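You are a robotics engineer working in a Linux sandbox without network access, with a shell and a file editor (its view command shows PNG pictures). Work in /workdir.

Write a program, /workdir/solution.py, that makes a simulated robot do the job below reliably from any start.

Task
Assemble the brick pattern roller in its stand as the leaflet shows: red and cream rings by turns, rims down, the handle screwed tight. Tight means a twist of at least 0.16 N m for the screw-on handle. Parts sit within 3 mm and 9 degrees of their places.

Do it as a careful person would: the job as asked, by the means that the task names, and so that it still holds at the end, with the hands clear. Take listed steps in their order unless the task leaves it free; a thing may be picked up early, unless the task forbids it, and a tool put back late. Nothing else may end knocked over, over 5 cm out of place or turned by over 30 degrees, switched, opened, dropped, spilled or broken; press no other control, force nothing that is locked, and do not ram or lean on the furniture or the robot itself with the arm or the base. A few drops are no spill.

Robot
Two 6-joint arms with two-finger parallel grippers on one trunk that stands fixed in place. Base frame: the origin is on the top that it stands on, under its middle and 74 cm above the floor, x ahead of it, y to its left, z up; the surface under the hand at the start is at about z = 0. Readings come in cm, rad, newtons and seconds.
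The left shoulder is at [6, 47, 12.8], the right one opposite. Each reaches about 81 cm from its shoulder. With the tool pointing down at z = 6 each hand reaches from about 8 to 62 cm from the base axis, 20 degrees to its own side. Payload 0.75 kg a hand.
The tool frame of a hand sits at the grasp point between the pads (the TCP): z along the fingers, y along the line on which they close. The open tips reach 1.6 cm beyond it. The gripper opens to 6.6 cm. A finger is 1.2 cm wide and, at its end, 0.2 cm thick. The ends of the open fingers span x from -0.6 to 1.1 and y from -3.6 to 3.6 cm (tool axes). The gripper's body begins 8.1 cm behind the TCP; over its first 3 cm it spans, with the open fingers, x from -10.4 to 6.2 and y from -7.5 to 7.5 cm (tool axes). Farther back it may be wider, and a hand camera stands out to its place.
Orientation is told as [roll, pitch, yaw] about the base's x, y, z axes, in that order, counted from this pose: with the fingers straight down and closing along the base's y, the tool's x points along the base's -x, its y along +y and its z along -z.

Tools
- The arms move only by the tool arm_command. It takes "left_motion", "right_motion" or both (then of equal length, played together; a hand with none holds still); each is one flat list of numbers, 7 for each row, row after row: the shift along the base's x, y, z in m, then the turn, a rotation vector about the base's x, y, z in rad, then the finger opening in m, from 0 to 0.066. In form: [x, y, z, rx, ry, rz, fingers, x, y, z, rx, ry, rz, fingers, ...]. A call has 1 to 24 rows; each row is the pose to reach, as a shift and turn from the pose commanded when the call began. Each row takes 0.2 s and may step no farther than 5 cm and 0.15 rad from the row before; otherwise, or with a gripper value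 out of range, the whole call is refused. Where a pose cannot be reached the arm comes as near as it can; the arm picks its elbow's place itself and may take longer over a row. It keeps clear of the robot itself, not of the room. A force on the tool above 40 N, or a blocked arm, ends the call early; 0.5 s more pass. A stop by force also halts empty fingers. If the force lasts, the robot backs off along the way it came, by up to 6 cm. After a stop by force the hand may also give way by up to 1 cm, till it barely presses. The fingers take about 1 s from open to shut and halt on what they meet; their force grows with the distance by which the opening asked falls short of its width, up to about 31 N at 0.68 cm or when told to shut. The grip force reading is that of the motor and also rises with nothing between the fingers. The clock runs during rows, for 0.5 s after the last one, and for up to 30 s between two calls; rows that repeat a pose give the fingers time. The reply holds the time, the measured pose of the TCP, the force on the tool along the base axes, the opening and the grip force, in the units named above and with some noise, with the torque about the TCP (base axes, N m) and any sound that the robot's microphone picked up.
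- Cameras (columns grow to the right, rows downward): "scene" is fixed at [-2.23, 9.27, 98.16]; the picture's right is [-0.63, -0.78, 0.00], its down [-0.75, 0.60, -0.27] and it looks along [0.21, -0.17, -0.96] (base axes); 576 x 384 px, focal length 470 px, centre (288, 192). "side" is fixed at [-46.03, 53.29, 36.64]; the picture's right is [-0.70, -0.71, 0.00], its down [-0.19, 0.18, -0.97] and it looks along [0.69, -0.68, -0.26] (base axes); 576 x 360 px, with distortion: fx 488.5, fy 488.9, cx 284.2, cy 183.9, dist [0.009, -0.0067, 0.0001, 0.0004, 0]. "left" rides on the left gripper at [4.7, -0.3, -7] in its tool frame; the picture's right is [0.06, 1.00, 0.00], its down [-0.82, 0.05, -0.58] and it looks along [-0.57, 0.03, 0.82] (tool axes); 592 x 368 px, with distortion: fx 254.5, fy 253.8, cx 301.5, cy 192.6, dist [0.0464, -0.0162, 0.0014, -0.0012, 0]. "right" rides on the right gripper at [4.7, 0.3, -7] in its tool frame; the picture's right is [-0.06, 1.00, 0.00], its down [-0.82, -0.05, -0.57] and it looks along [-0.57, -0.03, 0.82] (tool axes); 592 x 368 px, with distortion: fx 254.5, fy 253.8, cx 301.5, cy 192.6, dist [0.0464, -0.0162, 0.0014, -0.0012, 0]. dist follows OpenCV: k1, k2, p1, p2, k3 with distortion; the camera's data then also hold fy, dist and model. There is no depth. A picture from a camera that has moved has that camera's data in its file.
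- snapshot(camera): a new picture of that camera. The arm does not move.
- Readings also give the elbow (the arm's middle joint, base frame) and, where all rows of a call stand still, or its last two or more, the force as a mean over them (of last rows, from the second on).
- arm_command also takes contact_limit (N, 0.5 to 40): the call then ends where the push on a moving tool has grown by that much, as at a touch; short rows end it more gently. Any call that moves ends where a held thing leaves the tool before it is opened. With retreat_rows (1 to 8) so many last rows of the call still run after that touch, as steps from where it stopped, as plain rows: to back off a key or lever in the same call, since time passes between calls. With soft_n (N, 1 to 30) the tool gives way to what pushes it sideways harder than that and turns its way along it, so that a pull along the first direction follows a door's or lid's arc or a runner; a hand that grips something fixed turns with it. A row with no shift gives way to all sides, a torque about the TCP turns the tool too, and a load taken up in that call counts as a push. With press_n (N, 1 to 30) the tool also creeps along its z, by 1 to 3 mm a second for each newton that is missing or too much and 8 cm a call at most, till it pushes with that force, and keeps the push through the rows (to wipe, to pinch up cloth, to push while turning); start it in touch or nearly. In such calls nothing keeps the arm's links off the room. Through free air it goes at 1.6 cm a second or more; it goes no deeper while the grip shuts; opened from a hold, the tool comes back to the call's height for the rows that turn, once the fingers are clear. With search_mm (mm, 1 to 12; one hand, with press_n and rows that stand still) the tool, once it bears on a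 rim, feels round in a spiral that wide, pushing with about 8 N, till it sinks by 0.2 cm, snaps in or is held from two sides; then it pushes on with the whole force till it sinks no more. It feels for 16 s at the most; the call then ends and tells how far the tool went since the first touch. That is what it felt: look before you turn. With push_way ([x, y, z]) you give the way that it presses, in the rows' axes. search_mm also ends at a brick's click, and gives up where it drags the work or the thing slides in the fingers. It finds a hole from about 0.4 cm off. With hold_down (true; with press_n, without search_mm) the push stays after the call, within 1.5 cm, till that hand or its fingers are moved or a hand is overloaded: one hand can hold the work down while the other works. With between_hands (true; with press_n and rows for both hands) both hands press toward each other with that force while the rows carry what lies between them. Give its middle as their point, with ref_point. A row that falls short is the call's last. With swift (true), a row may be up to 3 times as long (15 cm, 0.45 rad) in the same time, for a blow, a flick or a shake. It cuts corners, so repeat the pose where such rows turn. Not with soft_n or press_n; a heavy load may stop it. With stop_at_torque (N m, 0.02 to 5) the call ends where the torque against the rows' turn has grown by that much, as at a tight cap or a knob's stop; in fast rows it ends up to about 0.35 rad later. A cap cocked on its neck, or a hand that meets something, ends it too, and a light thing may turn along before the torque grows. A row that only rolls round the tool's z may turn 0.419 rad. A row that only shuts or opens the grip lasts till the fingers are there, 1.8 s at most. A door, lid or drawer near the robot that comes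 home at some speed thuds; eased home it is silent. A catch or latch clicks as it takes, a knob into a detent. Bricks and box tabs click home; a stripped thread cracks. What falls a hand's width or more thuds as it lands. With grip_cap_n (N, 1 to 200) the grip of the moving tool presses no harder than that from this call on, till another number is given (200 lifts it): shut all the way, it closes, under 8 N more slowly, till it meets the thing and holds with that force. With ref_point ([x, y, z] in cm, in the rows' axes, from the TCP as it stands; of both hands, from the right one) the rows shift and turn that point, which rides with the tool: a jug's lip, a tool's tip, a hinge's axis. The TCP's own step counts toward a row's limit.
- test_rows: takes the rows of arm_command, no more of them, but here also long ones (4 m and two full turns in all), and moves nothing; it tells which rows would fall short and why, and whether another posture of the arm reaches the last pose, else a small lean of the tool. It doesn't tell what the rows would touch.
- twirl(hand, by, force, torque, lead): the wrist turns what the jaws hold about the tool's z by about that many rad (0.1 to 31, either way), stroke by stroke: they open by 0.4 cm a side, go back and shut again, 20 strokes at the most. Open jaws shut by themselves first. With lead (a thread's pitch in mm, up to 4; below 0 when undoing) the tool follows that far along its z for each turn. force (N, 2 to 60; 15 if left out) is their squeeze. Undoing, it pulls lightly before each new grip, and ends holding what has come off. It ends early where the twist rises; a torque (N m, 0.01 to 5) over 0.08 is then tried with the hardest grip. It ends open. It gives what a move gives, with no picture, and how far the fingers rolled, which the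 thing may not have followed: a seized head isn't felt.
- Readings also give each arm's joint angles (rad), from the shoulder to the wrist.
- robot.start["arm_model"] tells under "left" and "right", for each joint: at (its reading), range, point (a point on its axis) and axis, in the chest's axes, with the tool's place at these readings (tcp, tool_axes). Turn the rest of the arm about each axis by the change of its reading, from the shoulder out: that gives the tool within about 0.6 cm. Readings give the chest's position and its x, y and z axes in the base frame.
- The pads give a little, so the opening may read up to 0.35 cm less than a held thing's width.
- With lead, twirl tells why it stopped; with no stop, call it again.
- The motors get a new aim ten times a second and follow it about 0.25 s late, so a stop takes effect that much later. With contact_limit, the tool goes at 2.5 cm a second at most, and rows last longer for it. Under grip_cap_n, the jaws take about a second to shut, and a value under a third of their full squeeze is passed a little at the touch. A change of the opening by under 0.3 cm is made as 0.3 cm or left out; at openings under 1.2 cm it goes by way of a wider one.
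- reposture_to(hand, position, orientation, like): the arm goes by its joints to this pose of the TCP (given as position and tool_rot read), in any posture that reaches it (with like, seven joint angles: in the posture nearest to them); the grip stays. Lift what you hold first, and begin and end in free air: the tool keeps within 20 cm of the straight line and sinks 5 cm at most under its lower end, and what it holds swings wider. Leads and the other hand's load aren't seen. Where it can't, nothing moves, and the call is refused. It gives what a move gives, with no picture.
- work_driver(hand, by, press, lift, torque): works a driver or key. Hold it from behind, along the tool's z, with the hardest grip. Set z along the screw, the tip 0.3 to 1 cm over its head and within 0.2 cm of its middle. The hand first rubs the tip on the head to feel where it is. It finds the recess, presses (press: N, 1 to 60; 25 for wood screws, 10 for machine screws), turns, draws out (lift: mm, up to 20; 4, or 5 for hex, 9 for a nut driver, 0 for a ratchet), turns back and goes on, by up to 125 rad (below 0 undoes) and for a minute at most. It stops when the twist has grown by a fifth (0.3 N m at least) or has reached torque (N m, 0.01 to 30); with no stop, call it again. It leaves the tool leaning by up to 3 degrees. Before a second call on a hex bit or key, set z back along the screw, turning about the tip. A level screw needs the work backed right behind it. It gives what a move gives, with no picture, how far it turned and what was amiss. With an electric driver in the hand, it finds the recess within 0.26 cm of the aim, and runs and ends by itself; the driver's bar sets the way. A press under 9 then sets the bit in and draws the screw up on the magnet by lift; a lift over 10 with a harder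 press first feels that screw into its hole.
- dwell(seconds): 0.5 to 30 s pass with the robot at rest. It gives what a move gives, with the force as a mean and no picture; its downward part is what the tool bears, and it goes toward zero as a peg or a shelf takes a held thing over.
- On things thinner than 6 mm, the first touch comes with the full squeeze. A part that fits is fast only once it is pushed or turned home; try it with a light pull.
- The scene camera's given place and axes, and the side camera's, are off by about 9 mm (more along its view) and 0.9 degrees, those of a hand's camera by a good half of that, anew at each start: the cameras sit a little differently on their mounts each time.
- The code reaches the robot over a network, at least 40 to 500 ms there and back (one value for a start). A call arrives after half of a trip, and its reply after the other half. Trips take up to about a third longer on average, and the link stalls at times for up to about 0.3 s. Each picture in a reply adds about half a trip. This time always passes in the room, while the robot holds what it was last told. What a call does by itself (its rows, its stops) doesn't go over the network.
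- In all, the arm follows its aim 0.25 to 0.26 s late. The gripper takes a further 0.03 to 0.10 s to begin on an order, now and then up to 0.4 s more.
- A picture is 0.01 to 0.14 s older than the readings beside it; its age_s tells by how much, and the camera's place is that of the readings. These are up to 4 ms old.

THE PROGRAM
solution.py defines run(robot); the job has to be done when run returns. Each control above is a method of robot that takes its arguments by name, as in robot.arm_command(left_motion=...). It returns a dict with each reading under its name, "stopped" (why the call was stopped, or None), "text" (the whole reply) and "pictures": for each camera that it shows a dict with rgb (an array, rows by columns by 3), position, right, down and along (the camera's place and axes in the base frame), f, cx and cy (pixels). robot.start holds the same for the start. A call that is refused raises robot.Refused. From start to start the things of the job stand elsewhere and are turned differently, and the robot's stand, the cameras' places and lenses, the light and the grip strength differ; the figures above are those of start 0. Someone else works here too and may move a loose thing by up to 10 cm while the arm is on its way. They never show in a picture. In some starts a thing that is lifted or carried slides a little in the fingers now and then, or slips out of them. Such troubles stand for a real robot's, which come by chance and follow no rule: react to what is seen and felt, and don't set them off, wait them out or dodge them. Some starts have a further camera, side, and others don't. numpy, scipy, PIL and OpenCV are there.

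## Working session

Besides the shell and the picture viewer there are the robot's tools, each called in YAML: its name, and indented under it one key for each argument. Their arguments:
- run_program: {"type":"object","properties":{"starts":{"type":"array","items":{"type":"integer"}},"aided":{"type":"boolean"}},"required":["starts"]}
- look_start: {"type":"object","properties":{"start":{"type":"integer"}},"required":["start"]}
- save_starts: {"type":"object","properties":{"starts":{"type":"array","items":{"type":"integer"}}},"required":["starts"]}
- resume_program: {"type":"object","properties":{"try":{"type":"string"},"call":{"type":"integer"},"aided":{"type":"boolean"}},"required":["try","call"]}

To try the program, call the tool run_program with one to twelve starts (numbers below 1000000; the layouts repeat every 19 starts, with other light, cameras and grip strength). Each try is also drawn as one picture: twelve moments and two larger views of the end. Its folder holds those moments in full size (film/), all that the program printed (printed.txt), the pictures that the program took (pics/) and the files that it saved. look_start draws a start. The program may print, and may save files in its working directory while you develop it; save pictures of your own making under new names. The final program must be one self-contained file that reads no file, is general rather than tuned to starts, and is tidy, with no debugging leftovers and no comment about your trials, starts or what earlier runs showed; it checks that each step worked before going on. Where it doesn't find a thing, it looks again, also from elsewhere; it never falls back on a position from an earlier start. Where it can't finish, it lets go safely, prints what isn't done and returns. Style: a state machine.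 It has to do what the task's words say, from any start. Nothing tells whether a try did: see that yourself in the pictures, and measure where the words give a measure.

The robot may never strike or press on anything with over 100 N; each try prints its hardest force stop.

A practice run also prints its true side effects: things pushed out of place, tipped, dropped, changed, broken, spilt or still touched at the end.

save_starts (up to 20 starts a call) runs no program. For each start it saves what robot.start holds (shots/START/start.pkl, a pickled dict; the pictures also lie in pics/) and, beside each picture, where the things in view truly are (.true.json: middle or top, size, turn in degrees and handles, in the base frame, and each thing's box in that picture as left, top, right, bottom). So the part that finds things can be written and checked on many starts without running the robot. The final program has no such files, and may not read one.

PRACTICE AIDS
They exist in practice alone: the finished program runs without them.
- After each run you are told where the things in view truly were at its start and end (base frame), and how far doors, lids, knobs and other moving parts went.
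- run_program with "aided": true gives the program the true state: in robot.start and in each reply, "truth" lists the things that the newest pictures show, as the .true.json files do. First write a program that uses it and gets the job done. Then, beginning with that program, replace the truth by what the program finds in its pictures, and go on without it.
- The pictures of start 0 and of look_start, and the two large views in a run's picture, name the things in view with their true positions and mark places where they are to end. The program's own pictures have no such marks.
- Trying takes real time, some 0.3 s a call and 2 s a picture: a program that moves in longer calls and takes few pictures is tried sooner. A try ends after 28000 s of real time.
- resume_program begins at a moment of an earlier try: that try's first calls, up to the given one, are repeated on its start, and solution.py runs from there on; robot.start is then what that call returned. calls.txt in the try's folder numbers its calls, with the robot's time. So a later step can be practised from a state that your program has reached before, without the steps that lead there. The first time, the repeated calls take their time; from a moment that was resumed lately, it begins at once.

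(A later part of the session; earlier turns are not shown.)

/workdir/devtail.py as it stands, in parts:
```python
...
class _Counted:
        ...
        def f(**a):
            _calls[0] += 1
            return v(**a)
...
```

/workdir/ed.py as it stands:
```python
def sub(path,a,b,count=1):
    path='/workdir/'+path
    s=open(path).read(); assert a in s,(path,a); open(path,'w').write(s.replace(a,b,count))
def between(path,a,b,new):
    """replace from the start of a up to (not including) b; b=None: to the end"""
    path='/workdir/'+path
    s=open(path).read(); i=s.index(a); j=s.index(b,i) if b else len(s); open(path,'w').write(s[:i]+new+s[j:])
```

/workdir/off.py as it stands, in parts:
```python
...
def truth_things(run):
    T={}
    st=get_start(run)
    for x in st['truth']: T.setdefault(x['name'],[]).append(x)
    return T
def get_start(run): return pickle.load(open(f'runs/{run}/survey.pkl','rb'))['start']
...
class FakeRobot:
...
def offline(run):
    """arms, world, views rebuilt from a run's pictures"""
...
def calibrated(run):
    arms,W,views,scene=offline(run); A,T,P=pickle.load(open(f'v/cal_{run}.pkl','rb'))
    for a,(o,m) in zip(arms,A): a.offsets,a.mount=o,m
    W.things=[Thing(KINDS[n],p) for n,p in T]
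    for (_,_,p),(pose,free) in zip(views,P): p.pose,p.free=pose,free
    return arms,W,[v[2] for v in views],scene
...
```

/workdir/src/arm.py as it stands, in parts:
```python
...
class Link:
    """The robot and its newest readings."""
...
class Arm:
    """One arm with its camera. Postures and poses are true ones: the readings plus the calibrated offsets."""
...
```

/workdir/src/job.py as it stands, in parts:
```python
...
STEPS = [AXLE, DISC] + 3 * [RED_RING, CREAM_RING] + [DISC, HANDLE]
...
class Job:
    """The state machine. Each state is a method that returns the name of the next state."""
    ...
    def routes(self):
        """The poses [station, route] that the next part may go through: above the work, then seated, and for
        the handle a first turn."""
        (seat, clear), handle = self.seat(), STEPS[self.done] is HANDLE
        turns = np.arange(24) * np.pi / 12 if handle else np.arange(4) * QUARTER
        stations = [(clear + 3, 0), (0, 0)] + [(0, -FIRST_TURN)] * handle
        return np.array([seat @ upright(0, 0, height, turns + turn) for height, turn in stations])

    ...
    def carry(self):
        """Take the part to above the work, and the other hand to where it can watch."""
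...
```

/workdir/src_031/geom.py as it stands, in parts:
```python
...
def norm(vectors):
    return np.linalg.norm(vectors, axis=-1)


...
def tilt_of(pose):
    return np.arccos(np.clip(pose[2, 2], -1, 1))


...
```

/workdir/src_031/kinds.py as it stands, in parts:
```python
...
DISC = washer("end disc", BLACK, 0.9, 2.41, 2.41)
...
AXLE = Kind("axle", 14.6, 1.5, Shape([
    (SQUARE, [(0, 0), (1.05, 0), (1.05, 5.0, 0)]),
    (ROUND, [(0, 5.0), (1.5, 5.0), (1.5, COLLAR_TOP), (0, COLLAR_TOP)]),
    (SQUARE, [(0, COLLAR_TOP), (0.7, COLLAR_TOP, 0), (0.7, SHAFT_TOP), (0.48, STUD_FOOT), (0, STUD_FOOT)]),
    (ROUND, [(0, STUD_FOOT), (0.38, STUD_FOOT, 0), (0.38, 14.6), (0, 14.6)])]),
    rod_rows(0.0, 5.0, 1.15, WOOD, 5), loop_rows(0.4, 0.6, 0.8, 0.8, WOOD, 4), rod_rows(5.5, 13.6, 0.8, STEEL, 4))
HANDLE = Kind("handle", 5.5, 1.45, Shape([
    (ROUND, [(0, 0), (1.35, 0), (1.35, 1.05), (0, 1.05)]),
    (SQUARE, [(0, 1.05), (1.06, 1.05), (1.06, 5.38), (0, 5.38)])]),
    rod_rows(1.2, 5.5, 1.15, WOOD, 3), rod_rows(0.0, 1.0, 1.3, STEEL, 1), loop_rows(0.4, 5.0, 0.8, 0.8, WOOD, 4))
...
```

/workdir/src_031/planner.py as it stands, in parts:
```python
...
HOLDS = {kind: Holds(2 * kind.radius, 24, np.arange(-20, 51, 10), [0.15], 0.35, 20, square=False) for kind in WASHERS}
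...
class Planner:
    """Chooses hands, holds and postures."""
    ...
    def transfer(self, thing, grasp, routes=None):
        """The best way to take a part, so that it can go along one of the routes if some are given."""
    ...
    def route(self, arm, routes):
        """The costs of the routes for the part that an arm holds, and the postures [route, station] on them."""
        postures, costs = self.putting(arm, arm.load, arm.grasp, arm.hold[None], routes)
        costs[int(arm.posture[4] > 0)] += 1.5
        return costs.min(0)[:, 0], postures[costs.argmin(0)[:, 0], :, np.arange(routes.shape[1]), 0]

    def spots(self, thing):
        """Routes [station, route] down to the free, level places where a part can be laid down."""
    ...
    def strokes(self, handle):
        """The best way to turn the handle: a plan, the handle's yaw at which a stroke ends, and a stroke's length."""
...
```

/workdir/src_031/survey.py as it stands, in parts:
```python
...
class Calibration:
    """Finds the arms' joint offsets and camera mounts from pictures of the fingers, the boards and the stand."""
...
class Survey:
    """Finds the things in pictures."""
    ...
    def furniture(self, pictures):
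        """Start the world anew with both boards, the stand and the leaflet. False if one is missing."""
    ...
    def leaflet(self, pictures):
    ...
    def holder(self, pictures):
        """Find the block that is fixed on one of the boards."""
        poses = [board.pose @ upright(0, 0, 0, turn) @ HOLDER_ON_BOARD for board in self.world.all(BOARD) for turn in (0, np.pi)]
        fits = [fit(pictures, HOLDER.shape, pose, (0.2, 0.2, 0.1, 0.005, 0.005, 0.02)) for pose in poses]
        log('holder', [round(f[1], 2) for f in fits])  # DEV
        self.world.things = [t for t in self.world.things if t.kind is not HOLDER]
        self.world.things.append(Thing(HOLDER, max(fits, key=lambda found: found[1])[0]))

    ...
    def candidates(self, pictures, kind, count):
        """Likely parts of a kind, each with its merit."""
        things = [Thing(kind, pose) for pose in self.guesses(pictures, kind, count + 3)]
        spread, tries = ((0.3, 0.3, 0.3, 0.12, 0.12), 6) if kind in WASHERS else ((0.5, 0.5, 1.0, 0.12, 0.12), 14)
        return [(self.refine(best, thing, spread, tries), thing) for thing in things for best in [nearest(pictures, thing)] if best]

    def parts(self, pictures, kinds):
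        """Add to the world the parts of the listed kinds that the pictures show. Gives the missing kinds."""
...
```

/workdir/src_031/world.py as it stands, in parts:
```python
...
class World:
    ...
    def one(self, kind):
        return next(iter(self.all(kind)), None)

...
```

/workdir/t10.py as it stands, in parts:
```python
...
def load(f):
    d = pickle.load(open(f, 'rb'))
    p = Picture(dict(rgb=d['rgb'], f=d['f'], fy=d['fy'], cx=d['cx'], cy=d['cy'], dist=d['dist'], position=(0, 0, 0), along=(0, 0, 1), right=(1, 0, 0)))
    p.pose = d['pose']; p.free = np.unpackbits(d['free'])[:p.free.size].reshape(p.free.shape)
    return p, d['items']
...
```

```bash
cd /workdir && cat devtail.py off.py build.py; cat t2.py; cat s.py
```

```text
# ---------------------------------------------------------------- development tail
import pickle as _pk, time as _time, traceback as _tb, os as _os, io as _io
np.set_printoptions(precision=3, suppress=True, linewidth=220, legacy='1.25')
_log = open('log.txt', 'w'); _job = [None]; _t0 = _time.time(); _n = [0]; _calls = [0]
def log(*a):
    j = _job[0]
    print('%.0f' % (j.link.readings['t'] if j else 0), *[str(x).replace('array', '').replace('\n', '') for x in a], file=_log, flush=True)
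def dump(name, obj): _pk.dump(obj, open(name + '.pkl', 'wb'))
def compare(job, things=None):
    for t in things or job.world.things:
        key = {'red ring': 'red pattern', 'cream ring': 'cream pattern', 'axle': 'roller axle'}.get(t.kind.name, t.kind.name)
        c = carry(t.pose, [(0, 0, t.kind.height / 2)])[0]
        m = [x for x in job.link.shot.get('truth') or [] if key in x['name']] + ([] if things else [x for x in job.link.robot.start.get('truth') or [] if key in x['name']])
        if m:
            x = min(m, key=lambda x: norm(x['centre'] - c))
            log('  truth', t.kind.name, np.round(x['centre'], 2), 'err', np.round(c - x['centre'], 2), 'yaw %.1f err %.1f' % (x['yaw'], np.degrees(wrap(yaw_of(t.pose) - np.radians(x['yaw']), QUARTER))), 'tilt %.1f/%s' % (np.degrees(tilt_of(t.pose)), x['tilt']))
_last = [None]
def null_merit(job):
    kind, (seat, clear), w, out = STEPS[job.done], job.seat(), job.roller, []
    for h in np.arange(0, clear + 0.3, 0.2):
        p, s, _ = fit([_last[0]], kind.shape, seat @ upright(0, 0, h, 0), (0.04, 0.04, 0.15, 0.025, 0.025, 0.1), [(w.shape, w.pose)], (4, 3, 2, 2))
        out.append(1.5 * s + 0.5 * kind.pattern.score([_last[0]], p[None], 0.35, [(w.shape, w.pose)])[0])
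    log('null', kind.name, '%.2f %.2f' % (out[0], max(out)), 0.2 * int(np.argmax(out)))
def truths(job):
    T = job.link.readings.get('truth') or []
    if T: log('  T', [(x['centre'], x['yaw'], x['tilt']) for x in T if any(k in x['name'] for k in ('handle', 'roller stand', 'roller axle'))])
def show(tag, picture, *items):
    im = cv2.resize(((picture.rgb / 255) ** 0.75 * 255).astype(np.uint8), None, fx=2, fy=2, interpolation=cv2.INTER_CUBIC)
    for shape, pose, *others in items:
        picture.drawn = np.zeros((0, 2)); edge_terms(picture, shape, pose, 2, others[0] if others else ())
        for u, v in picture.drawn: cv2.circle(im, (int(2 * u + 1), int(2 * v + 1)), 1, (0, 255, 255), -1)
    if tag == 'sight': dump('s%03d' % (_n[0] + 1), dict(rgb=picture.rgb, pose=picture.pose, free=np.packbits(picture.free), f=picture.focal[0], fy=picture.focal[1], cx=picture.centre[0], cy=picture.centre[1], dist=picture.distortion, PIC=1, items=[(i[0].pieces, i[1]) for i in items]))
    _n[0] += 1; cv2.imwrite('o%03d_%s.jpg' % (_n[0], tag.replace(' ', '_')), im[..., ::-1]); log('  pic', _n[0], tag)
_G = globals()
class _P(_pk.Pickler):
    def persistent_id(self, o):
        if isinstance(o, Link): return 'LINK'
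        if isinstance(o, Kind) or (isinstance(o, type) and _G.get(o.__name__) is o and o.__module__ == Job.__module__):
            return next(k for k, v in _G.items() if v is o)
class _U(_pk.Unpickler):
    def persistent_load(self, k): return self.link if k == 'LINK' else _G[k]
def checkpoint(job, state):
    log('STATE', state, 'call', _calls[0], 'done', job.done)
    with open('ck%03d.pkl' % _calls[0], 'wb') as f: _P(f).dump((job, state, _calls[0], {k: v for k, v in job.link.readings.items() if k != 'pictures'}))
class _Counted:
    def __init__(s, robot): s._r = robot
    def __getattr__(s, k):
        v = getattr(s._r, k)
        if k in ('start', 'Refused'): return v
        def f(**a):
            _calls[0] += 1
            return v(**a)
        return f
_init = Job.__init__
def _init2(self, robot):
    _job[0] = None; _init(self, robot); _job[0] = self
Job.__init__ = _init2
_run = run
def run(robot):
    robot = _Counted(robot)
    try:
        if robot.start.get('t', 9) > 1:
            path, *rest = open('/workdir/resume.txt').read().split()
            u = _U(open('/workdir/runs/' + path, 'rb')); u.link = Link(robot)
            job, state, _calls[0], u.link.readings = u.load(); _job[0] = job
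            if _os.path.exists('/workdir/patch.py'): exec(open('/workdir/patch.py').read(), _G, dict(job=job, robot=robot))
            if rest != ['none']: job.run(rest[0] if rest else state)
        else: _run(robot)
    except Exception: print('CRASH', _tb.format_exc()[-500:]); log(_tb.format_exc().replace('\n', ' | '))
    finally: log('real time %.0f cpu %.0f' % (_time.time() - _t0, _time.process_time()))
_call = Link.call
def _call2(self, control, **k):
    r = _call(self, control, **k)
    extra = [l for l in self.readings['text'].split('\n') if l.strip() and not l.startswith(('t:', 'head pan', 'left_', 'right_', 'chest', 'left joints allow', 'right joints allow'))]
    if extra: log('  TEXT', control, ' / '.join(extra)[:600])
    return r
Link.call = _call2
_raw = []; _send = Arm.send
def _send2(self, aims, **k):
    q0, a0 = self.reading, self.aim; r = _send(self, aims, **k)
    _raw.append((self.side, a0, q0, np.array(aims), self.reading, self.load is not None, r, self.link.readings[self.side + '_wrist_force'], self.link.readings[self.side + '_moment'])); dump('raw', _raw)
    return r
Arm.send = _send2
"""offline helpers"""
import sys, pickle, numpy as np, cv2
sys.path.insert(0,'/workdir/src')
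from planner import *
from mont import *
np.set_printoptions(precision=3, suppress=True, linewidth=200, legacy='1.25')
def pic(d):
    p=Picture(dict(rgb=d['rgb'],f=d['f'],fy=d['fy'],cx=d['cx'],cy=d['cy'],dist=d['dist'],position=d['pose'][:3,3],along=d['pose'][:3,2],right=d['pose'][:3,0]))
    p.free=np.unpackbits(d['free'])[:p.free.size].reshape(p.free.shape); return p
def fat(o):
    if isinstance(o,dict) and o.get('PIC'): return pic(o)
    if isinstance(o,dict): return {k:fat(v) for k,v in o.items()}
    if isinstance(o,list): return [fat(v) for v in o]
    return o
def get(path): return fat(pickle.load(open(path,'rb')))
KINDS={k.name:k for k in (RED_RING,CREAM_RING,DISC,STAND,AXLE,HANDLE,BOARD,HOLDER,LEAFLET)}
def overlay(p,items,centre=None,half=70,zoom=4,gamma=0.7,dots=True):
    im=((p.rgb/255)**gamma*255).astype(np.uint8)
    if centre is None: x0=y0=0; w,h=p.size
    else:
        c=p.project(carry(inv(p.pose),[centre]))[0]; x0,y0=int(c[0]-half),int(c[1]-half); w=h=2*half
    M=np.array([[zoom,0,-x0*zoom+(zoom-1)/2],[0,zoom,-y0*zoom+(zoom-1)/2]],float)
    im=cv2.warpAffine(im,M,(int(w*zoom),int(h*zoom)),flags=cv2.INTER_CUBIC)
    for shape,pose,*o in items if dots else []:
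        p.drawn=np.zeros((0,2)); edge_terms(p,shape,pose,2,o[0] if o else ())
        for u,v in p.drawn@M[:,:2].T+M[:,2]: cv2.circle(im,(int(round(u)),int(round(v))),1,(0,255,255),-1)
    return im
import glob,json
def truth_things(run):
    T={}
    st=get_start(run)
    for x in st['truth']: T.setdefault(x['name'],[]).append(x)
    return T
def get_start(run): return pickle.load(open(f'runs/{run}/survey.pkl','rb'))['start']
def true_camera(p,marks,reaches=(12,10,8,6,4,3,2,2)):
    for reach in reaches:
        T=[]
        for sh,b in marks:
            e=edge_terms(p,sh,b,reach,()); e[:,:6]=e[:,:6]@adjoint(inv(b)@p.pose); T.append(e)
        T=np.vstack(T); step=np.zeros(6)
        for _ in range(4):
            w=T[:,7]*T[:,8]/(1+(3*(T[:,6]-T[:,:6]@step)/reach)**2)
            I=T[:,:6].T@(T[:,:6]*w[:,None])+np.diag([1,1,1,1e3,1e3,1e3]); step=np.linalg.solve(I,T[:,:6].T@(w*T[:,6]))
        p.pose=nudge(p.pose,-step)
    return (T[:,7]*T[:,8]*np.exp(-.5*((T[:,6]-T[:,:6]@step)/.8)**2)).sum()/T[:,8].sum(), I
from PIL import Image
class FakeRobot:
    def __init__(s,start): s.start=start
def offline(run):
    """arms, world, views rebuilt from a run's pictures"""
    st=get_start(run); link=Link(FakeRobot(st)); arms=[Arm(link,'left'),Arm(link,'right')]
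    for a in arms: a.chain.limits[0,1]=1.33
    def rd(f):
        j=json.load(open(f)); j['rgb']=np.array(Image.open(f[:-4]+'png'))[...,:3]; return Picture(j)
    views=[]
    for a in arms:
        for f in sorted(glob.glob(f'runs/{run}/pics/*_{a.side}.json'))[1:]:
            p=rd(f); views.append((a,a.chain.posture(p.pose@inv(a.mount),np.array([1,0,1.6,0,1.5,0])),p))
    scene=rd(sorted(glob.glob(f'runs/{run}/pics/*_scene.json'))[1]); scene.near=120
    return arms,World(arms),views,scene
import geom,survey,world,arm,vision
def plog(*a): print(*[str(x).replace('array','').replace('\n','') for x in a])
def verbose():
    for m in list(sys.modules.values()):
        if getattr(m,'__file__','') and '/workdir/src' in (m.__file__ or ''): m.log=plog
def errors(run,things):
    T=sum(truth_things(run).values(),[])
    for t in things:
        key = {'red ring': 'red pattern', 'cream ring': 'cream pattern', 'axle': 'roller axle'}.get(t.kind.name, t.kind.name)
        c = carry(t.pose, [(0, 0, t.kind.height / 2)])[0]
        m=[x for x in T if key in x['name']]
        if m:
            x=min(m,key=lambda x:norm(x['centre']-c)); e=c-x['centre']
            if 'axle parts' in x['name']: e[2]+=1.5
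            yield t.kind.name,e,np.degrees(wrap(yaw_of(t.pose) - np.radians(x['yaw']), QUARTER)),np.degrees(tilt_of(t.pose))-x['tilt']
def calibrated(run):
    arms,W,views,scene=offline(run); A,T,P=pickle.load(open(f'v/cal_{run}.pkl','rb'))
    for a,(o,m) in zip(arms,A): a.offsets,a.mount=o,m
    W.things=[Thing(KINDS[n],p) for n,p in T]
    for (_,_,p),(pose,free) in zip(views,P): p.pose,p.free=pose,free
    return arms,W,[v[2] for v in views],scene
RUNS='014_start206 014_start198 014_start201 014_start191 014_start194 014_start197 014_start203 013_start120 013_start3'.split()
STEPS = [AXLE, DISC] + 3 * [RED_RING, CREAM_RING] + [DISC, HANDLE]
def true_pose(x,kind):
    tilt,yaw=np.radians(x['tilt']),np.radians(x['yaw'])
    if kind is AXLE and x['tilt']>80: R=about_z(yaw+QUARTER)@about_y(tilt)
    elif kind is AXLE and x['tilt']>20: R=about_z(wrap(yaw,QUARTER))@about_y(tilt)
    else: R=about_z(yaw)
    return frame(np.array(x['centre'])-R[:,2]*kind.height/2,R)
def true_world(s):
    st=load(s); link=Link(FakeRobot(st)); arms=[Arm(link,'left'),Arm(link,'right')]
    for a in arms: a.chain.limits[0,1]=1.33
    W=World(arms); T={}
    for ss in (s,133+s if s<6 else 114+s):
      for f in sorted(glob.glob(f'shots/{ss}/pics/*.true.json')):
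        for x in json.load(open(f))['things']:
            if not any(n==x['name'] and norm(np.array(c)-x['centre'])<1 for n,c in T): T[(x['name'],tuple(x['centre']))]=x
    K={'red pattern ring':RED_RING,'cream pattern ring':CREAM_RING,'end disc':DISC,'roller axle':AXLE,'screw-on handle':HANDLE,'roller stand':STAND}
    for x in T.values():
        n=x['name']; yaw=np.radians(x['yaw'])
        if n in K: W.things.append(Thing(K[n],true_pose(x,K[n])))
        elif 'board' in n:
            b=upright(*x['centre'][:2],0,yaw+QUARTER); W.things.append(Thing(BOARD,b))
            if 'axle' in n: W.things.append(Thing(HOLDER,b@HOLDER_ON_BOARD))
        elif 'leaflet' in n: W.things.append(Thing(LEAFLET,upright(x['centre'][0]-1.8-7.6,x['centre'][1],0,yaw+QUARTER)@LEAFLET_ON_TABLE))
    return arms,W
def lean_of(hold): return round(np.degrees(np.arctan2(-hold[0,2],-hold[2,2])))
import sys,re
mods=['geom','shapes','vision','kinds','kinematics','arm','world','survey','planner','job']
final='final' in sys.argv
parts=[open('/workdir/src/head.py').read().strip()]
for m in mods:
    lines=[l for l in open(f'/workdir/src/{m}.py').read().split('\n') if not re.match(r'from (%s) import'%'|'.join(mods),l)]
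    if final: lines=[l for l in lines if not l.rstrip().endswith('# DEV')]
    parts.append('\n'.join(lines).strip())
s=parts[0]+'\n'+'\n\n\n'.join(parts[1:])+'\n'
s=re.sub(r'\n{4,}','\n\n\n',s)
if not final: s+=open('/workdir/devtail.py').read()
open('/workdir/solution.py','w').write(s)
compile(s,'solution.py','exec'); print(s.count('\n'),'lines')
from off import *
import time
for run in sys.argv[1:]:
    arms,W,views,scene=offline(run); S=Survey(W); S.furniture([scene]); t=time.time()
    survey.log=plog
    c=Calibration(W); print(run,c.run(views),'%.1fs'%(time.time()-t))
    survey.log=lambda *a:0
    for n,e,y,t in errors(run,c.marks): print('  ',n,np.round(e,2),round(y,1))
    pickle.dump(([(a.offsets,a.mount) for a in arms],[(t.kind.name,t.pose) for t in W.things],[(p.pose,p.free) for _,_,p in views]),open(f'v/cal_{run}.pkl','wb'))
"""summary of runs: python s.py 029 030 ..."""
import sys, glob, re
for n in sys.argv[1:]:
    for d in sorted(glob.glob('/workdir/runs/%s_*' % n)):
        L = open(d + '/log.txt').read().split('\n')
        print('==', d.split('/')[-1], L[-2][:60])
        out = [l for l in L if re.search('TROUBLE|REFUSED|TEXT|Traceback', l) and not re.search(r'torque grew|head pan.*\]$', l)]
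        for l in out[:12]: print('  ', l.replace('hand out of reach, approached as far as the arm can', 'OOR').replace('TROUBLE ', '').replace('TEXT arm_command ', '')[:130] if 'Traceback' not in l else l[-500:])
        if out[12:]: print('   ...', len(out), out[-1][-300:])
        st = [l for l in L if ' stroke ' in l]
        if st: print('  ', st[-1][:62], len(st))
        ck = [l.split() for l in L if re.match(r'\d+ check ', l)]
        lk = [float(re.search(r'(\d\.\d\d) \d\.\d\d \[', l).group(1)) for l in L if re.match(r'\d+ look ', l)]
        ih = [float(l.split()[3]) for l in L if re.match(r'\d+ in hand', l)]
        cm = [float(re.search(r'(\d\.\d\d) \d\.\d\d \[', l).group(1)) for l in L if re.match(r'\d+ check ', l)]
        sg = [tuple(map(float, l.split()[2:4])) for l in L if re.match(r'\d+   sight', l)]
        print('   low: look', sorted(lk)[:3], 'hand', sorted(ih)[:3], 'check', sorted(cm)[:3], 'work', sorted(s[0] for s in sg)[:3], 'borne', sorted(s[1] for s in sg)[:3])
```

```bash
cd /workdir && export OMP_NUM_THREADS=1 && ls runs | tail -45 | tr '\n' ' '; ls runs/036_start12 | head -30 | tr '\n' ' '; free -m; cat > t12.py <<'E'
from off import *
import resource,time
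def rss(tag): print(tag, resource.getrusage(0).ru_maxrss//1024,'MB', '%.1f'%time.process_time())
run='036_start12'
rss('import')
st=get_start(run); link=Link(FakeRobot(st)); arms=[Arm(link,'left'),Arm(link,'right')]
fs=sorted(glob.glob(f'runs/{run}/pics/*.json'))
print([f.split('/')[-1][:-5] for f in fs[:40]], len(fs))
E
python t12.py
```

```text
020_start0 021_start0 022_start0 023_start0 024_start0 025_start0 026_start0 027_start0 028_start0 029_start1 029_start11 029_start3 029_start4 030_start10 030_start11 030_start2 030_start5 030_start6 030_start7 030_start8 030_start9 031_start11 031_start12 031_start13 031_start14 031_start15 031_start16 031_start17 031_start18 032_start12 033_start12 034_start17 035_start17 036_start1008 036_start1011 036_start1012 036_start1013 036_start1015 036_start1018 036_start1019 036_start1020 036_start1022 036_start1023 036_start1024 036_start12 calls.txt ck000.pkl ck045.pkl ck056.pkl ck059.pkl ck073.pkl ck081.pkl ck082.pkl ck099.pkl ck103.pkl ck115.pkl ck126.pkl ck128.pkl ck138.pkl ck140.pkl ck152.pkl ck163.pkl ck165.pkl ck175.pkl ck177.pkl ck189.pkl ck199.pkl ck201.pkl ck211.pkl ck213.pkl ck231.pkl ck240.pkl ck242.pkl ck252.pkl ck254.pkl                total        used        free      shared  buff/cache   available
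Mem:            3984         360        3186          13         676        3624
Swap:              0           0           0
import 94 MB 0.4
['000_left', '000_right', '000_scene', '000_side', '008_scene', '010_left', '013_left', '015_left', '017_left', '020_left', '023_left', '025_left', '028_left', '031_left', '035_right', '037_right', '040_right', '042_right', '044_right', '047_right', '049_right', '052_right', '054_right', '059_right', '061_right', '069_right', '075_right', '076_left', '078_left', '087_right', '088_left', '096_left', '100_left', '107_right', '110_right', '120_right', '126_right', '127_left', '129_right', '130_left'] 256
```

```bash
cd /workdir && export OMP_NUM_THREADS=1 && python - <<'E'
from ed import *
sub('off.py',"""        for f in sorted(glob.glob(f'runs/{run}/pics/*_{a.side}.json'))[1:]:
""","""        cks=sorted(int(f[-7:-4]) for f in glob.glob(f'runs/{run}/ck???.pkl'))
        last=cks[1] if len(cks)>1 else 999
        for f in [f for f in sorted(glob.glob(f'runs/{run}/pics/*_{a.side}.json'))[1:] if int(f.split('/')[-1].split('_')[0])<last+12][:9]:
""")
E
cat runs/036_start12/calls.txt | sed -n 1,8p; cat runs/036_start12/calls.txt | sed -n 40,60p | cut -c1-100; for r in runs/036_* runs/031_* runs/030_*; do echo -n "$(basename $r) "; ls $r/pics | grep -E 'json' | grep -v true | awk -F_ '$1+0>0 && $1+0<62' | sed 's/.json//' | tr '\n' ' ' | sed 's/_left/L/g; s/_right/R/g; s/_scene/S/g'; ls $r | grep ck | sed -n 2p; done
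```

```text
1 1.3 s arm_command
2 4.3 s reposture_to
3 4.6 s test_rows
4 6.0 s arm_command
5 7.8 s reposture_to
6 8.0 s test_rows
7 8.3 s snapshot
8 12.5 s arm_command
40 61.6 s snapshot
41 64.5 s arm_command
42 64.7 s snapshot
43 68.5 s arm_command
44 68.7 s snapshot
45 73.2 s arm_command
46 106.2 s arm_command
47 106.4 s snapshot
48 108.1 s arm_command
49 108.4 s snapshot
50 109.8 s arm_command
51 110.7 s arm_command
52 111.9 s arm_command
53 113.2 s arm_command
54 114.2 s arm_command
55 115.7 s arm_command
56 116.0 s snapshot
57 121.8 s arm_command
58 125.1 s arm_command
59 129.9 s arm_command
60 130.2 s snapshot
036_start1008 008S 010L 013L 015L 017L 020L 022L 025L 027L 030L 034R 036R 039R 041R 043R 046R 048R 051R 053R 036_start1011 008S 010L 013L 015L 017L 020L 022L 025L 027L 030L 034R 036R 039R 041R 043R 046R 048R 051R 053R 058R 060R ck045.pkl
036_start1012 008S 010L 013L 015L 017L 020L 022L 025L 027L 030L 034R 036R 039R 041R 043R 046R 048R 051R 053R 058R 060R ck045.pkl
036_start1013 008S 010L 013L 015L 017L 020L 022L 025L 027L 030L 034R 036R 039R 041R 043R 046R 048R 051R 053R 058R 060R ck045.pkl
036_start1015 008S 010L 013L 015L 017L 020L 022L 025L 027L 030L 034R 036R 039R 041R 043R 046R 048R 051R 053R 058R 060R ck045.pkl
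036_start1018 008S 010L 013L 015L 017L 020L 022L 025L 027L 030L 034R 036R 039R 041R 043R 046R 048R 051R 053R 058R 060R ck045.pkl
036_start1019 008S 010L 013L 015L 018L 020L 023L 025L 028L 030L 034R 037R 039R 042R 044R 046R 049R 052R 054R 059R 061R ck045.pkl
036_start1020 008S 010L 013L 015L 017L 020L 023L 025L 028L 030L 034R 037R 039R 042R 044R 046R 049R 051R 054R 058R 060R ck045.pkl
036_start1022 008S 010L 013L 015L 017L 020L 022L 025L 027L 030L 034R 036R 039R 041R 043R 046R 048R 051R 053R 058R 060R ck045.pkl
036_start1023 008S 010L 013L 015L 017L 020L 022L 025L 027L 030L 034R 036R 039R 041R 043R 046R 049R 051R 054R 058R 060R ck045.pkl
036_start1024 008S 010L 013L 015L 017L 020L 022L 025L 027L 030L 034R 036R 039R 041R 043R 046R 048R 051R 053R 058R 060R ck045.pkl
036_start12 008S 010L 013L 015L 017L 020L 023L 025L 028L 031L 035R 037R 040R 042R 044R 047R 049R 052R 054R 059R 061R ck045.pkl
031_start11 008S 010L 013L 015L 017L 020L 022L 024L 027L 030L 034R 036R 039R 041R 043R 046R 048R 051R 053R 058R 060R ck045.pkl
031_start12 008S 010L 013L 015L 017L 020L 023L 025L 028L 031L 035R 037R 040R 042R 044R 047R 049R 052R 054R 059R 061R ck045.pkl
031_start13 008S 010L 013L 015L 017L 020L 023L 025L 028L 030L 034R 037R 039R 042R 044R 046R 049R 051R 054R 059R 061R ck045.pkl
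031_start14 008S 010L 013L 015L 017L 020L 022L 025L 027L 030L 034R 036R 039R 041R 043R 046R 049R 051R 054R 058R 060R ck076.pkl
031_start15 008S 010L 013L 015L 018L 020L 023L 025L 028L 030L 034R 037R 039R 042R 044R 046R 049R 052R 054R 059R 061R ck045.pkl
031_start16 008S 010L 013L 015L 017L 020L 022L 025L 027L 030L 034R 036R 039R 041R 043R 046R 048R 051R 053R 058R 061R ck045.pkl
031_start17 008S 010L 013L 015L 017L 020L 022L 025L 027L 030L 034R 036R 039R 041R 043R 046R 048R 051R 053R 058R 060R ck045.pkl
031_start18 008S 010L 013L 015L 018L 020L 023L 025L 028L 030L 035R 037R 040R 042R 044R 047R 050R 052R 055R 060R ck045.pkl
030_start10 008S 010L 013L 015L 017L 020L 022L 025L 027L 030L 034R 036R 039R 041R 043R 046R 048R 051R 053R 059R 061R ck046.pkl
030_start11 008S 010L 013L 015L 017L 020L 022L 024L 027L 030L 034R 036R 039R 041R 043R 046R 048R 051R 053R 058R 061S ck045.pkl
030_start2 008S 010L 013L 015L 017L 020L 022L 025L 027L 030L 034R 036R 039R 041R 043R 046R 048R 051R 053R 058R ck045.pkl
030_start5 008S 010L 013L 015L 017L 020L 022L 025L 027L 030L 034R 036R 039R 041R 043R 046R 048R 051R 053R 058R 060R ck045.pkl
030_start6 008S 010L 013L 015L 017L 020L 022L 025L 027L 030L 034R 036R 039R 041R 043R 046R 048R 051R 053R 058R 060R ck045.pkl
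030_start7 008S 010L 013L 015L 017L 020L 022L 025L 027L 030L 034R 036R 039R 041R 043R 046R 048R 051R 053R 058R 060R ck073.pkl
030_start8 008S 010L 013L 015L 017L 020L 022L 025L 027L 030L 034R 036R 039R 041R 043R 046R 048R 051R 053R 058R ck045.pkl
030_start9 008S 010L 013L 015L 017L 020L 022L 025L 027L 030L 034R 036R 039R 041R 043R 046R 048R 051R 053R 058R ck045.pkl
```

```bash
cd /workdir && export OMP_NUM_THREADS=1 && python - <<'E'
from ed import *
sub('off.py',"""        cks=sorted(int(f[-7:-4]) for f in glob.glob(f'runs/{run}/ck???.pkl'))
        last=cks[1] if len(cks)>1 else 999
        for f in [f for f in sorted(glob.glob(f'runs/{run}/pics/*_{a.side}.json'))[1:] if int(f.split('/')[-1].split('_')[0])<last+12][:9]:
""","""        for f in sorted(glob.glob(f'runs/{run}/pics/*_{a.side}.json'))[1:10]:
""")
E
cat > t12.py <<'E'
from off import *
import resource,time
def rss(tag): print(tag, resource.getrusage(0).ru_maxrss//1024,'MB', '%.1f'%time.process_time())
run=sys.argv[1]
rss('import')
arms,W,views,scene=offline(run); rss('pictures'); print(views[0][2].colours.dtype, views[0][2].tone.dtype)
S=Survey(W); S.furniture([scene]); rss('furniture')
c=Calibration(W); print(c.run(views)); rss('cal')
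P=[v[2] for v in views]
S.leaflet(P+[scene]); rss('leaflet'); S.holder(P); rss('holder')
for k in (DISC,AXLE,HANDLE):
    S.candidates(P,k,1); rss(k.name)
print(S.parts(P,STEPS)); rss('parts')
pl=Planner(W)
import job
j=job.Job.__new__(job.Job); j.world=W; j.done=0
pl.transfer(W.one(AXLE),HOLDS[AXLE],j.routes()); rss('plan')
pl.strokes(W.one(HANDLE)); rss('strokes')
pl.spots(W.one(AXLE)); rss('spots')
arms[1].load,arms[1].grasp,arms[1].hold=W.one(AXLE),HOLDS[AXLE],HOLDS[AXLE].poses[0]
pl.route(arms[1],pl.spots(W.one(AXLE))); rss('route')
E
python t12.py 036_start1008
```

```text
import 94 MB 0.3
pictures 310 MB 0.9
float32 float32
furniture 315 MB 1.4
True
cal 323 MB 6.8
leaflet 323 MB 10.9
holder 323 MB 11.1
end disc 323 MB 11.6
axle 423 MB 26.4
handle 423 MB 31.7
[]
parts 445 MB 55.1
plan 445 MB 55.1
strokes 445 MB 55.3
spots 445 MB 55.5
route 445 MB 55.8
```

```bash
cd /workdir && export OMP_NUM_THREADS=1 && python - <<'E'
from off import *
for s in range(19):
    T={}
    for ss in (s,133+s if s<6 else 114+s):
      for f in sorted(glob.glob(f'shots/{ss}/pics/*.true.json')):
        for x in json.load(open(f))['things']:
            if 'handle' in x['name'] or 'axle parts' in x['name']: T[x['name']]=x
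    print(s,[(n[:8],x['centre'],x['yaw'],x['tilt']) for n,x in T.items()])
E
(for r in 036_start1008 036_start1011 036_start1012 036_start1013 036_start1015 036_start1018 036_start1019 036_start1020 036_start1022 036_start1023 036_start1024 036_start12 031_start11 031_start12; do python t2.py $r | grep -v -E 'fingers|calibration' | tr '\n' ' ' | cut -c1-250; echo; done > v/t2a.txt &
for r in 031_start13 031_start14 031_start15 031_start16 031_start17 031_start18 030_start10 030_start11 030_start2 030_start5 030_start6 030_start7 030_start8 030_start9 029_start1 029_start3 029_start4 028_start0; do python t2.py $r | grep -v -E 'fingers|calibration' | tr '\n' ' ' | cut -c1-250; echo; done > v/t2b.txt; wait); cat v/t2a.txt v/t2b.txt | cut -c1-150
```

```text
0 [('screw-on', [11.5, -28.0, 3.6], -90.0, 0), ('axle par', [19.5, -23.5, 1.9], -90.0, 0)]
1 [('screw-on', [11.5, -28.0, 3.6], -90.0, 0), ('axle par', [19.5, -23.5, 1.9], -90.0, 0)]
2 [('screw-on', [21.5, -33.0, 3.6], -90.0, 0), ('axle par', [29.5, -28.5, 1.9], -90.0, 0)]
3 [('screw-on', [6.5, -23.0, 3.6], -90.0, 0), ('axle par', [14.5, -18.5, 1.9], -90.0, 0)]
4 [('screw-on', [16.5, -33.0, 3.6], -90.0, 0), ('axle par', [24.5, -28.5, 1.9], -90.0, 0)]
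5 [('screw-on', [16.5, -28.0, 3.6], -90.0, 0), ('axle par', [24.5, -23.5, 1.9], -90.0, 0)]
6 [('screw-on', [11.5, -28.0, 3.6], -90.0, 0), ('axle par', [19.5, -23.5, 1.9], -90.0, 0)]
7 [('screw-on', [16.5, -23.0, 3.6], -90.0, 0), ('axle par', [24.5, -18.5, 1.9], -90.0, 0)]
8 [('screw-on', [16.5, -28.0, 3.6], -90.0, 0), ('axle par', [24.5, -23.5, 1.9], -90.0, 0)]
9 [('screw-on', [21.5, -28.0, 3.6], -90.0, 0), ('axle par', [29.5, -23.5, 1.9], -90.0, 0)]
10 [('screw-on', [10.8, -23.2, 3.6], -92.0, 0), ('axle par', [19.0, -19.0, 1.9], -92.0, 0)]
11 [('screw-on', [11.5, -28.0, 3.6], -90.0, 0), ('axle par', [19.5, -23.5, 1.9], -90.0, 0)]
12 [('screw-on', [16.5, -33.0, 3.6], -90.0, 0), ('axle par', [24.5, -28.5, 1.9], -90.0, 0)]
13 [('screw-on', [11.5, -28.0, 3.6], -90.0, 0), ('axle par', [19.5, -23.5, 1.9], -90.0, 0)]
14 [('screw-on', [10.9, -28.8, 3.6], -88.0, 0), ('axle par', [18.8, -24.1, 1.9], -88.0, 0)]
15 [('screw-on', [11.1, -23.8, 3.6], -88.0, 0), ('axle par', [18.9, -19.0, 1.9], -88.0, 0)]
16 [('screw-on', [11.5, -23.0, 3.6], -90.0, 0), ('axle par', [19.5, -18.5, 1.9], -90.0, 0)]
17 [('screw-on', [11.5, -28.0, 3.6], -90.0, 0), ('axle par', [19.5, -23.5, 1.9], -90.0, 0)]
18 [('screw-on', [11.5, -23.0, 3.6], -90.0, 0), ('axle par', [19.5, -18.5, 1.9], -90.0, 0)]
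036_start1008 True 5.1s    board [ 0.29 -0.01  0.01] 0.1    board [0.15 0.07 0.05] -0.2    stand [ 0.15 -0.11 -0.15] 0.6 

036_start1011 True 5.6s    board [0.32 0.48 0.01] 0.3    board [0.1  0.53 0.03] 0.4    stand [ 0.2   0.42 -0.1 ] -0.1 

036_start1012 True 4.9s    board [-0.54 -0.11  0.07] -0.1    board [-0.49 -0.01  0.02] -0.1    stand [-0.53 -0.19 -0.2 ] 0.4 

036_start1013 True 5.3s    board [-0.25  0.16 -0.01] -0.6    board [0.12 0.24 0.08] -0.6    stand [-0.18  0.17 -0.21] -0.0 

036_start1015 True 5.4s    board [ 0.34  0.3  -0.05] 0.5    board [0.01 0.37 0.02] 0.4    stand [ 0.14 -0.1  -0.05] 0.1 

036_start1018 True 5.3s    board [ 0.43  0.27 -0.04] 0.5    board [0.01 0.35 0.02] 0.9    stand [ 0.33  0.35 -0.07] 0.6 

036_start1019 True 5.2s    board [ 0.36  0.27 -0.01] 0.5    board [-0.04  0.37  0.01] 0.6    stand [ 0.15 -0.06 -0.07] 0.8 

036_start1020 True 5.4s    board [-0.16 -0.27  0.04] -0.2    board [-0.04 -0.14  0.03] -0.2    stand [-0.1  -0.32 -0.15] -0.4 

036_start1022 True 5.3s    board [0.09 0.31 0.05] 0.7    board [-0.39  0.4   0.06] 0.6    stand [-0.19  0.33 -0.22] 0.3 

036_start1023 True 5.1s    board [0.42 0.14 0.04] -0.8    board [0.96 0.24 0.06] -0.7    stand [ 0.66  0.25 -0.12] -1.1 

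036_start1024 True 5.2s    board [ 0.27 -0.04  0.05] 0.1    board [0.17 0.09 0.03] 0.2    stand [ 0.26 -0.2  -0.2 ] -0.1 

036_start12 True 5.2s    board [0.31 0.12 0.04] 0.5    board [-0.04  0.23  0.03] 0.5    stand [ 0.15 -0.05 -0.16] 0.9 

031_start11 True 5.5s    board [0.59 0.36 0.02] 0.6    board [0.15 0.44 0.06] 0.9    stand [ 0.33  0.44 -0.21] 0.5 

031_start12 True 5.7s    board [0.32 0.13 0.04] 0.5    board [-0.06  0.23  0.02] 0.6    stand [ 0.17 -0.05 -0.13] 0.9 

031_start13 True 5.1s    board [-0.16 -0.05 -0.08] -0.1    board [-0.07 -0.02  0.01] -0.1    stand [-0.15 -0.37 -0.02] -0.3 

031_start14 True 5.3s    board [ 0.15 -0.29  0.03] -0.8    board [-0.16 -0.34  0.03] -0.5    stand [-0.1  -0.47 -0.15] -0.5 

031_start15 True 5.0s    board [0.02 0.18 0.04] 0.7    board [-0.4   0.3   0.05] 0.5    stand [-0.18  0.18 -0.24] 0.2 

031_start16 True 5.5s    board [ 0.13 -0.01  0.06] -0.8    board [0.69 0.08 0.08] -0.8    stand [ 0.4   0.15 -0.2 ] -1.2 

031_start17 True 5.5s    board [ 0.19 -0.03 -0.  ] 0.1    board [ 0.09  0.06 -0.  ] 0.1    stand [ 0.1  -0.3  -0.08] -0.1 

031_start18 True 5.4s    board [-0.18 -0.14 -0.01] -0.5    board [ 0.15 -0.01  0.04] -0.5    stand [-0.   -0.12 -0.17] -0.9 

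030_start10 True 5.2s    board [-0.29 -0.09  0.01] 0.1    board [-0.18  0.03  0.04] -0.1    stand [-0.24 -0.13 -0.18] -0.2 

030_start11 True 5.3s    board [0.59 0.38 0.  ] 0.6    board [0.14 0.45 0.05] 0.9    stand [ 0.33  0.46 -0.19] 0.6 

030_start2 True 5.3s    board [-0.48  0.04 -0.01] -0.5    board [-0.14  0.16  0.01] -0.5    stand [-0.26 -0.04 -0.11] -1.1 

030_start5 True 5.0s    board [-0.41 -0.05  0.07] -0.0    board [-0.38  0.06  0.01] -0.0    stand [-0.4  -0.17 -0.22] 0.3 

030_start6 True 5.4s    board [-0.25  0.12  0.03] -0.6    board [0.1  0.22 0.08] -0.6    stand [-0.14  0.1  -0.22] -0.3 

030_start7 True 5.7s    board [-0.22  0.03  0.04] 0.3    board [-0.48  0.11  0.06] 0.3    stand [-0.44  0.08 -0.18] -0.1 

030_start8 True 5.7s    board [ 0.43  0.06 -0.04] 0.4    board [ 0.13  0.11 -0.01] 0.4    stand [ 0.28 -0.16 -0.08] 0.1 

030_start9 True 5.5s    board [-0.17 -0.05  0.05] -0.1    board [-0.1   0.03  0.07] -0.1    stand [-0.13  0.02 -0.2 ] -0.0 

029_start1 True 5.3s    board [0.19 0.03 0.04] 0.0    board [0.09 0.13 0.06] -0.2    stand [ 0.13  0.02 -0.18] 0.5 

029_start3 True 5.3s    board [-0.07  0.12  0.03] 0.1    board [-0.18  0.2   0.04] 0.2    stand [-0.19  0.16 -0.17] -0.1 

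029_start4 True 5.3s    board [0.1  0.2  0.06] 0.2    board [-0.08  0.29  0.05] 0.3    stand [-0.06  0.2  -0.21] -0.1 

028_start0 True 5.1s    board [-0.58  0.07  0.02] -0.2    board [-0.46  0.2   0.04] -0.2    stand [-0.53  0.12 -0.2 ] 0.2 
```

```bash
cd /workdir && export OMP_NUM_THREADS=1 && cat > t13.py <<'E'
from off import *
R='036_start1008 036_start1011 036_start1012 036_start1013 036_start1015 036_start1018 036_start1019 036_start1020 036_start1022 036_start1023 036_start1024 036_start12 031_start11 031_start12 031_start13 031_start14 031_start15 031_start16 031_start17 031_start18 030_start10 030_start11 030_start2 030_start5 030_start6 030_start7 030_start8 030_start9 029_start1 029_start3 029_start4 028_start0'.split()
def prep(run):
    arms,W,P,scene=calibrated(run); S=Survey(W); S.holder(P); return arms,W,P,scene,S
if __name__=='__main__':
  k=int(sys.argv[1])
  for run in R[k::2]:
    arms,W,P,scene,S=prep(run)
    tr=np.array(truth_things(run)['screw-on handle'][0]['centre'])
    C=sorted(S.candidates(P,HANDLE,1),key=lambda c:-c[0])
    out=[]
    for m,t in C[:5]:
        c=carry(t.pose,[(0,0,2.75)])[0]
        out.append('%s%.2f/%.2f (%.0f,%.0f,%.1f) %d'%('*' if norm(c-tr)<1 and tilt_of(t.pose)<.2 else ' ',m,t.support,*c,np.degrees(tilt_of(t.pose))))
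    print(run[4:],' |'.join(out),flush=True)
E
python t13.py 0 > v/a.txt & python t13.py 1 > v/b.txt; wait; cat v/a.txt v/b.txt
```

```text
start1008 *1.20/0.67 (12,-28,3.5) 2 | 1.16/0.60 (40,-22,1.7) 93 | 1.02/0.51 (39,-23,1.9) 76 | 0.78/0.40 (40,-22,0.2) 25 | 0.74/0.44 (46,-42,3.3) 13
start1012 *1.23/0.68 (16,-28,3.7) 0 | 1.04/0.54 (40,-18,2.9) 115 | 0.94/0.51 (39,-18,2.5) 62 | 0.86/0.44 (39,-18,2.9) 18 | 0.86/0.44 (39,-18,2.9) 18
start1015  1.15/0.61 (46,-33,1.6) 89 | 1.14/0.61 (45,-33,1.7) 88 |*1.10/0.63 (17,-28,3.6) 0 | 1.07/0.64 (53,-38,2.0) 102 | 1.03/0.57 (45,-33,1.6) 88
start1019 *1.18/0.69 (17,-33,3.6) 1 | 0.98/0.51 (41,-28,1.8) 96 | 0.91/0.58 (54,-47,1.8) 96 | 0.90/0.47 (40,-29,2.5) 17 | 0.88/0.57 (53,-44,3.5) 8
start1022 *1.01/0.57 (11,-24,3.6) 1 | 0.91/0.48 (34,-19,2.5) 58 | 0.75/0.47 (47,-47,4.1) 9 | 0.72/0.39 (35,-20,2.1) 88 | 0.72/0.36 (35,-19,1.9) 22
start1024 *0.99/0.58 (12,-28,3.5) 2 | 0.91/0.46 (36,-19,2.6) 105 | 0.85/0.38 (35,-19,2.3) 6 | 0.82/0.42 (35,-19,2.4) 73 | 0.72/0.37 (10,-28,1.7) 100
start11  1.20/0.63 (40,-31,1.7) 89 | 1.20/0.63 (40,-31,1.7) 89 | 1.05/0.56 (39,-31,1.7) 87 | 1.02/0.56 (40,-31,1.7) 92 |*1.01/0.57 (12,-28,3.4) 3
start13  1.15/0.58 (40,-31,1.6) 92 | 1.09/0.57 (40,-31,1.6) 90 |*1.04/0.62 (11,-28,3.6) 0 | 0.91/0.46 (39,-32,1.8) 85 | 0.74/0.39 (37,-32,3.1) 11
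start15 *0.98/0.55 (11,-24,3.4) 1 | 0.95/0.52 (34,-20,2.4) 62 | 0.91/0.45 (34,-20,2.2) 22 | 0.88/0.43 (35,-19,2.0) 95 | 0.76/0.49 (50,-48,4.0) 5
start17 *0.96/0.56 (12,-28,3.4) 0 | 0.88/0.43 (35,-19,2.3) 15 | 0.86/0.40 (36,-19,2.7) 91 | 0.83/0.37 (36,-19,2.0) 99 | 0.70/0.35 (36,-19,2.4) 83
start10 *1.05/0.62 (10,-23,3.3) 1 | 0.87/0.55 (46,-40,0.6) 110 | 0.86/0.55 (47,-30,3.3) 15 | 0.69/0.44 (47,-37,2.8) 4 | 0.68/0.35 (47,-38,0.9) 95
start2 *1.21/0.70 (21,-33,3.6) 0 |*1.21/0.70 (21,-33,3.6) 0 | 0.71/0.41 (41,14,1.6) 86 | 0.66/0.38 (34,-30,3.3) 7 | 0.62/0.32 (22,-32,1.4) 99
start6 *0.95/0.54 (11,-28,3.3) 1 | 0.93/0.42 (36,-18,2.4) 105 | 0.92/0.44 (35,-18,1.6) 33 | 0.81/0.42 (25,-27,2.8) 5 | 0.74/0.38 (35,-18,1.9) 79
start8  1.20/0.63 (45,-34,1.7) 89 |*1.18/0.65 (17,-28,3.3) 0 | 1.18/0.57 (46,-34,1.5) 96 | 1.13/0.73 (30,-28,1.0) 13 | 1.04/0.56 (45,-34,1.6) 95
start1  1.18/0.63 (40,-22,1.7) 90 | 1.18/0.63 (40,-22,1.7) 90 |*1.13/0.66 (12,-28,3.4) 2 | 0.93/0.48 (39,-23,1.8) 79 | 0.77/0.41 (10,-28,2.7) 86
start4 *1.07/0.62 (17,-33,3.5) 1 | 1.06/0.53 (41,-22,2.2) 44 | 1.03/0.54 (40,-22,2.3) 60 | 1.03/0.51 (41,-22,2.6) 110 | 0.98/0.52 (30,-32,1.6) 6
start1011 *1.04/0.57 (17,-33,3.4) 3 | 1.01/0.55 (31,-32,2.3) 7 | 0.98/0.50 (41,-22,2.9) 92 | 0.91/0.45 (41,-22,2.2) 9 | 0.89/0.48 (40,-22,2.5) 80
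start1013  1.05/0.56 (36,-18,2.3) 124 |*1.04/0.60 (11,-28,3.3) 0 | 1.00/0.54 (35,-18,1.8) 59 | 0.82/0.53 (41,-14,2.7) 4 | 0.82/0.50 (46,-36,3.5) 16
start1018  1.25/0.65 (39,-32,1.6) 85 | 1.22/0.64 (39,-32,1.7) 89 |*1.12/0.67 (12,-28,3.6) 0 | 1.02/0.53 (39,-31,1.6) 87 | 0.67/0.39 (26,-27,3.9) 7
start1020  1.22/0.64 (40,-32,1.7) 89 | 1.21/0.63 (40,-32,1.7) 90 |*1.04/0.61 (11,-28,3.6) 0 | 1.01/0.55 (39,-32,1.7) 85 | 0.84/0.44 (38,-32,2.8) 7
start1023  1.13/0.66 (33,-35,0.8) 102 |*1.02/0.62 (12,-23,3.4) 1 | 0.94/0.55 (33,-34,1.5) 85 | 0.88/0.49 (33,-35,1.7) 91 | 0.82/0.40 (33,-35,2.0) 10
start12 *1.13/0.64 (17,-33,3.7) 0 | 1.07/0.57 (40,-29,2.1) 51 | 0.85/0.44 (41,-29,2.7) 113 | 0.79/0.45 (36,19,-0.1) 106 | 0.79/0.41 (41,-29,2.2) 24
start12 *1.05/0.60 (17,-33,3.6) 0 | 1.04/0.55 (40,-29,2.1) 45 | 0.87/0.46 (41,-29,2.7) 109 | 0.84/0.48 (40,-29,2.7) 59 | 0.80/0.44 (40,-29,1.9) 104
start14 *1.04/0.62 (11,-29,3.5) 0 | 0.72/0.45 (48,-43,2.0) 98 | 0.69/0.43 (49,-45,1.4) 105 | 0.67/0.39 (48,-43,1.8) 93 | 0.62/0.41 (25,-27,2.7) 3
start16  1.14/0.62 (33,-35,1.1) 87 |*0.98/0.59 (11,-23,3.4) 1 | 0.94/0.52 (32,-33,2.7) 13 | 0.93/0.54 (33,-34,1.0) 82 | 0.91/0.58 (25,-23,1.5) 1
start18 *1.07/0.64 (11,-23,3.4) 0 | 0.81/0.49 (11,-26,2.0) 4 | 0.80/0.51 (46,-48,3.4) 8 | 0.67/0.38 (47,-38,1.2) 106 | 0.66/0.37 (47,-36,1.3) 95
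start11  1.18/0.62 (40,-31,1.7) 89 |*1.07/0.60 (12,-28,3.4) 1 | 0.80/0.38 (40,-32,1.6) 98 | 0.75/0.37 (39,-31,1.9) 80 | 0.65/0.32 (40,-32,0.5) 14
start5  1.06/0.56 (40,-18,3.0) 119 |*0.97/0.52 (16,-28,3.7) 1 | 0.94/0.48 (39,-18,2.5) 19 | 0.87/0.45 (39,-18,2.5) 22 | 0.83/0.47 (40,-18,2.7) 78
start7 *1.11/0.64 (16,-23,3.5) 1 | 0.74/0.45 (50,-46,5.1) 3 | 0.73/0.38 (17,-25,2.5) 82 | 0.71/0.36 (34,-24,4.7) 10 | 0.68/0.37 (36,17,2.0) 95
start9 *1.02/0.61 (21,-28,3.4) 1 | 0.77/0.42 (22,-30,2.6) 91 | 0.69/0.38 (20,-28,2.4) 98 | 0.63/0.40 (38,-27,2.3) 3 | 0.61/0.34 (22,-29,1.4) 94
start3 *1.07/0.62 (6,-23,3.8) 1 | 0.76/0.47 (43,-48,4.8) 9 | 0.66/0.40 (44,-38,2.8) 21 | 0.62/0.34 (6,-24,2.4) 103 | 0.56/0.30 (7,-23,1.9) 95
start0 *0.97/0.55 (11,-28,3.7) 0 | 0.69/0.41 (10,-29,3.6) 89 | 0.68/0.38 (9,-28,2.5) 80 | 0.59/0.35 (31,23,0.8) 119 | 0.57/0.34 (11,-30,2.2) 104
```

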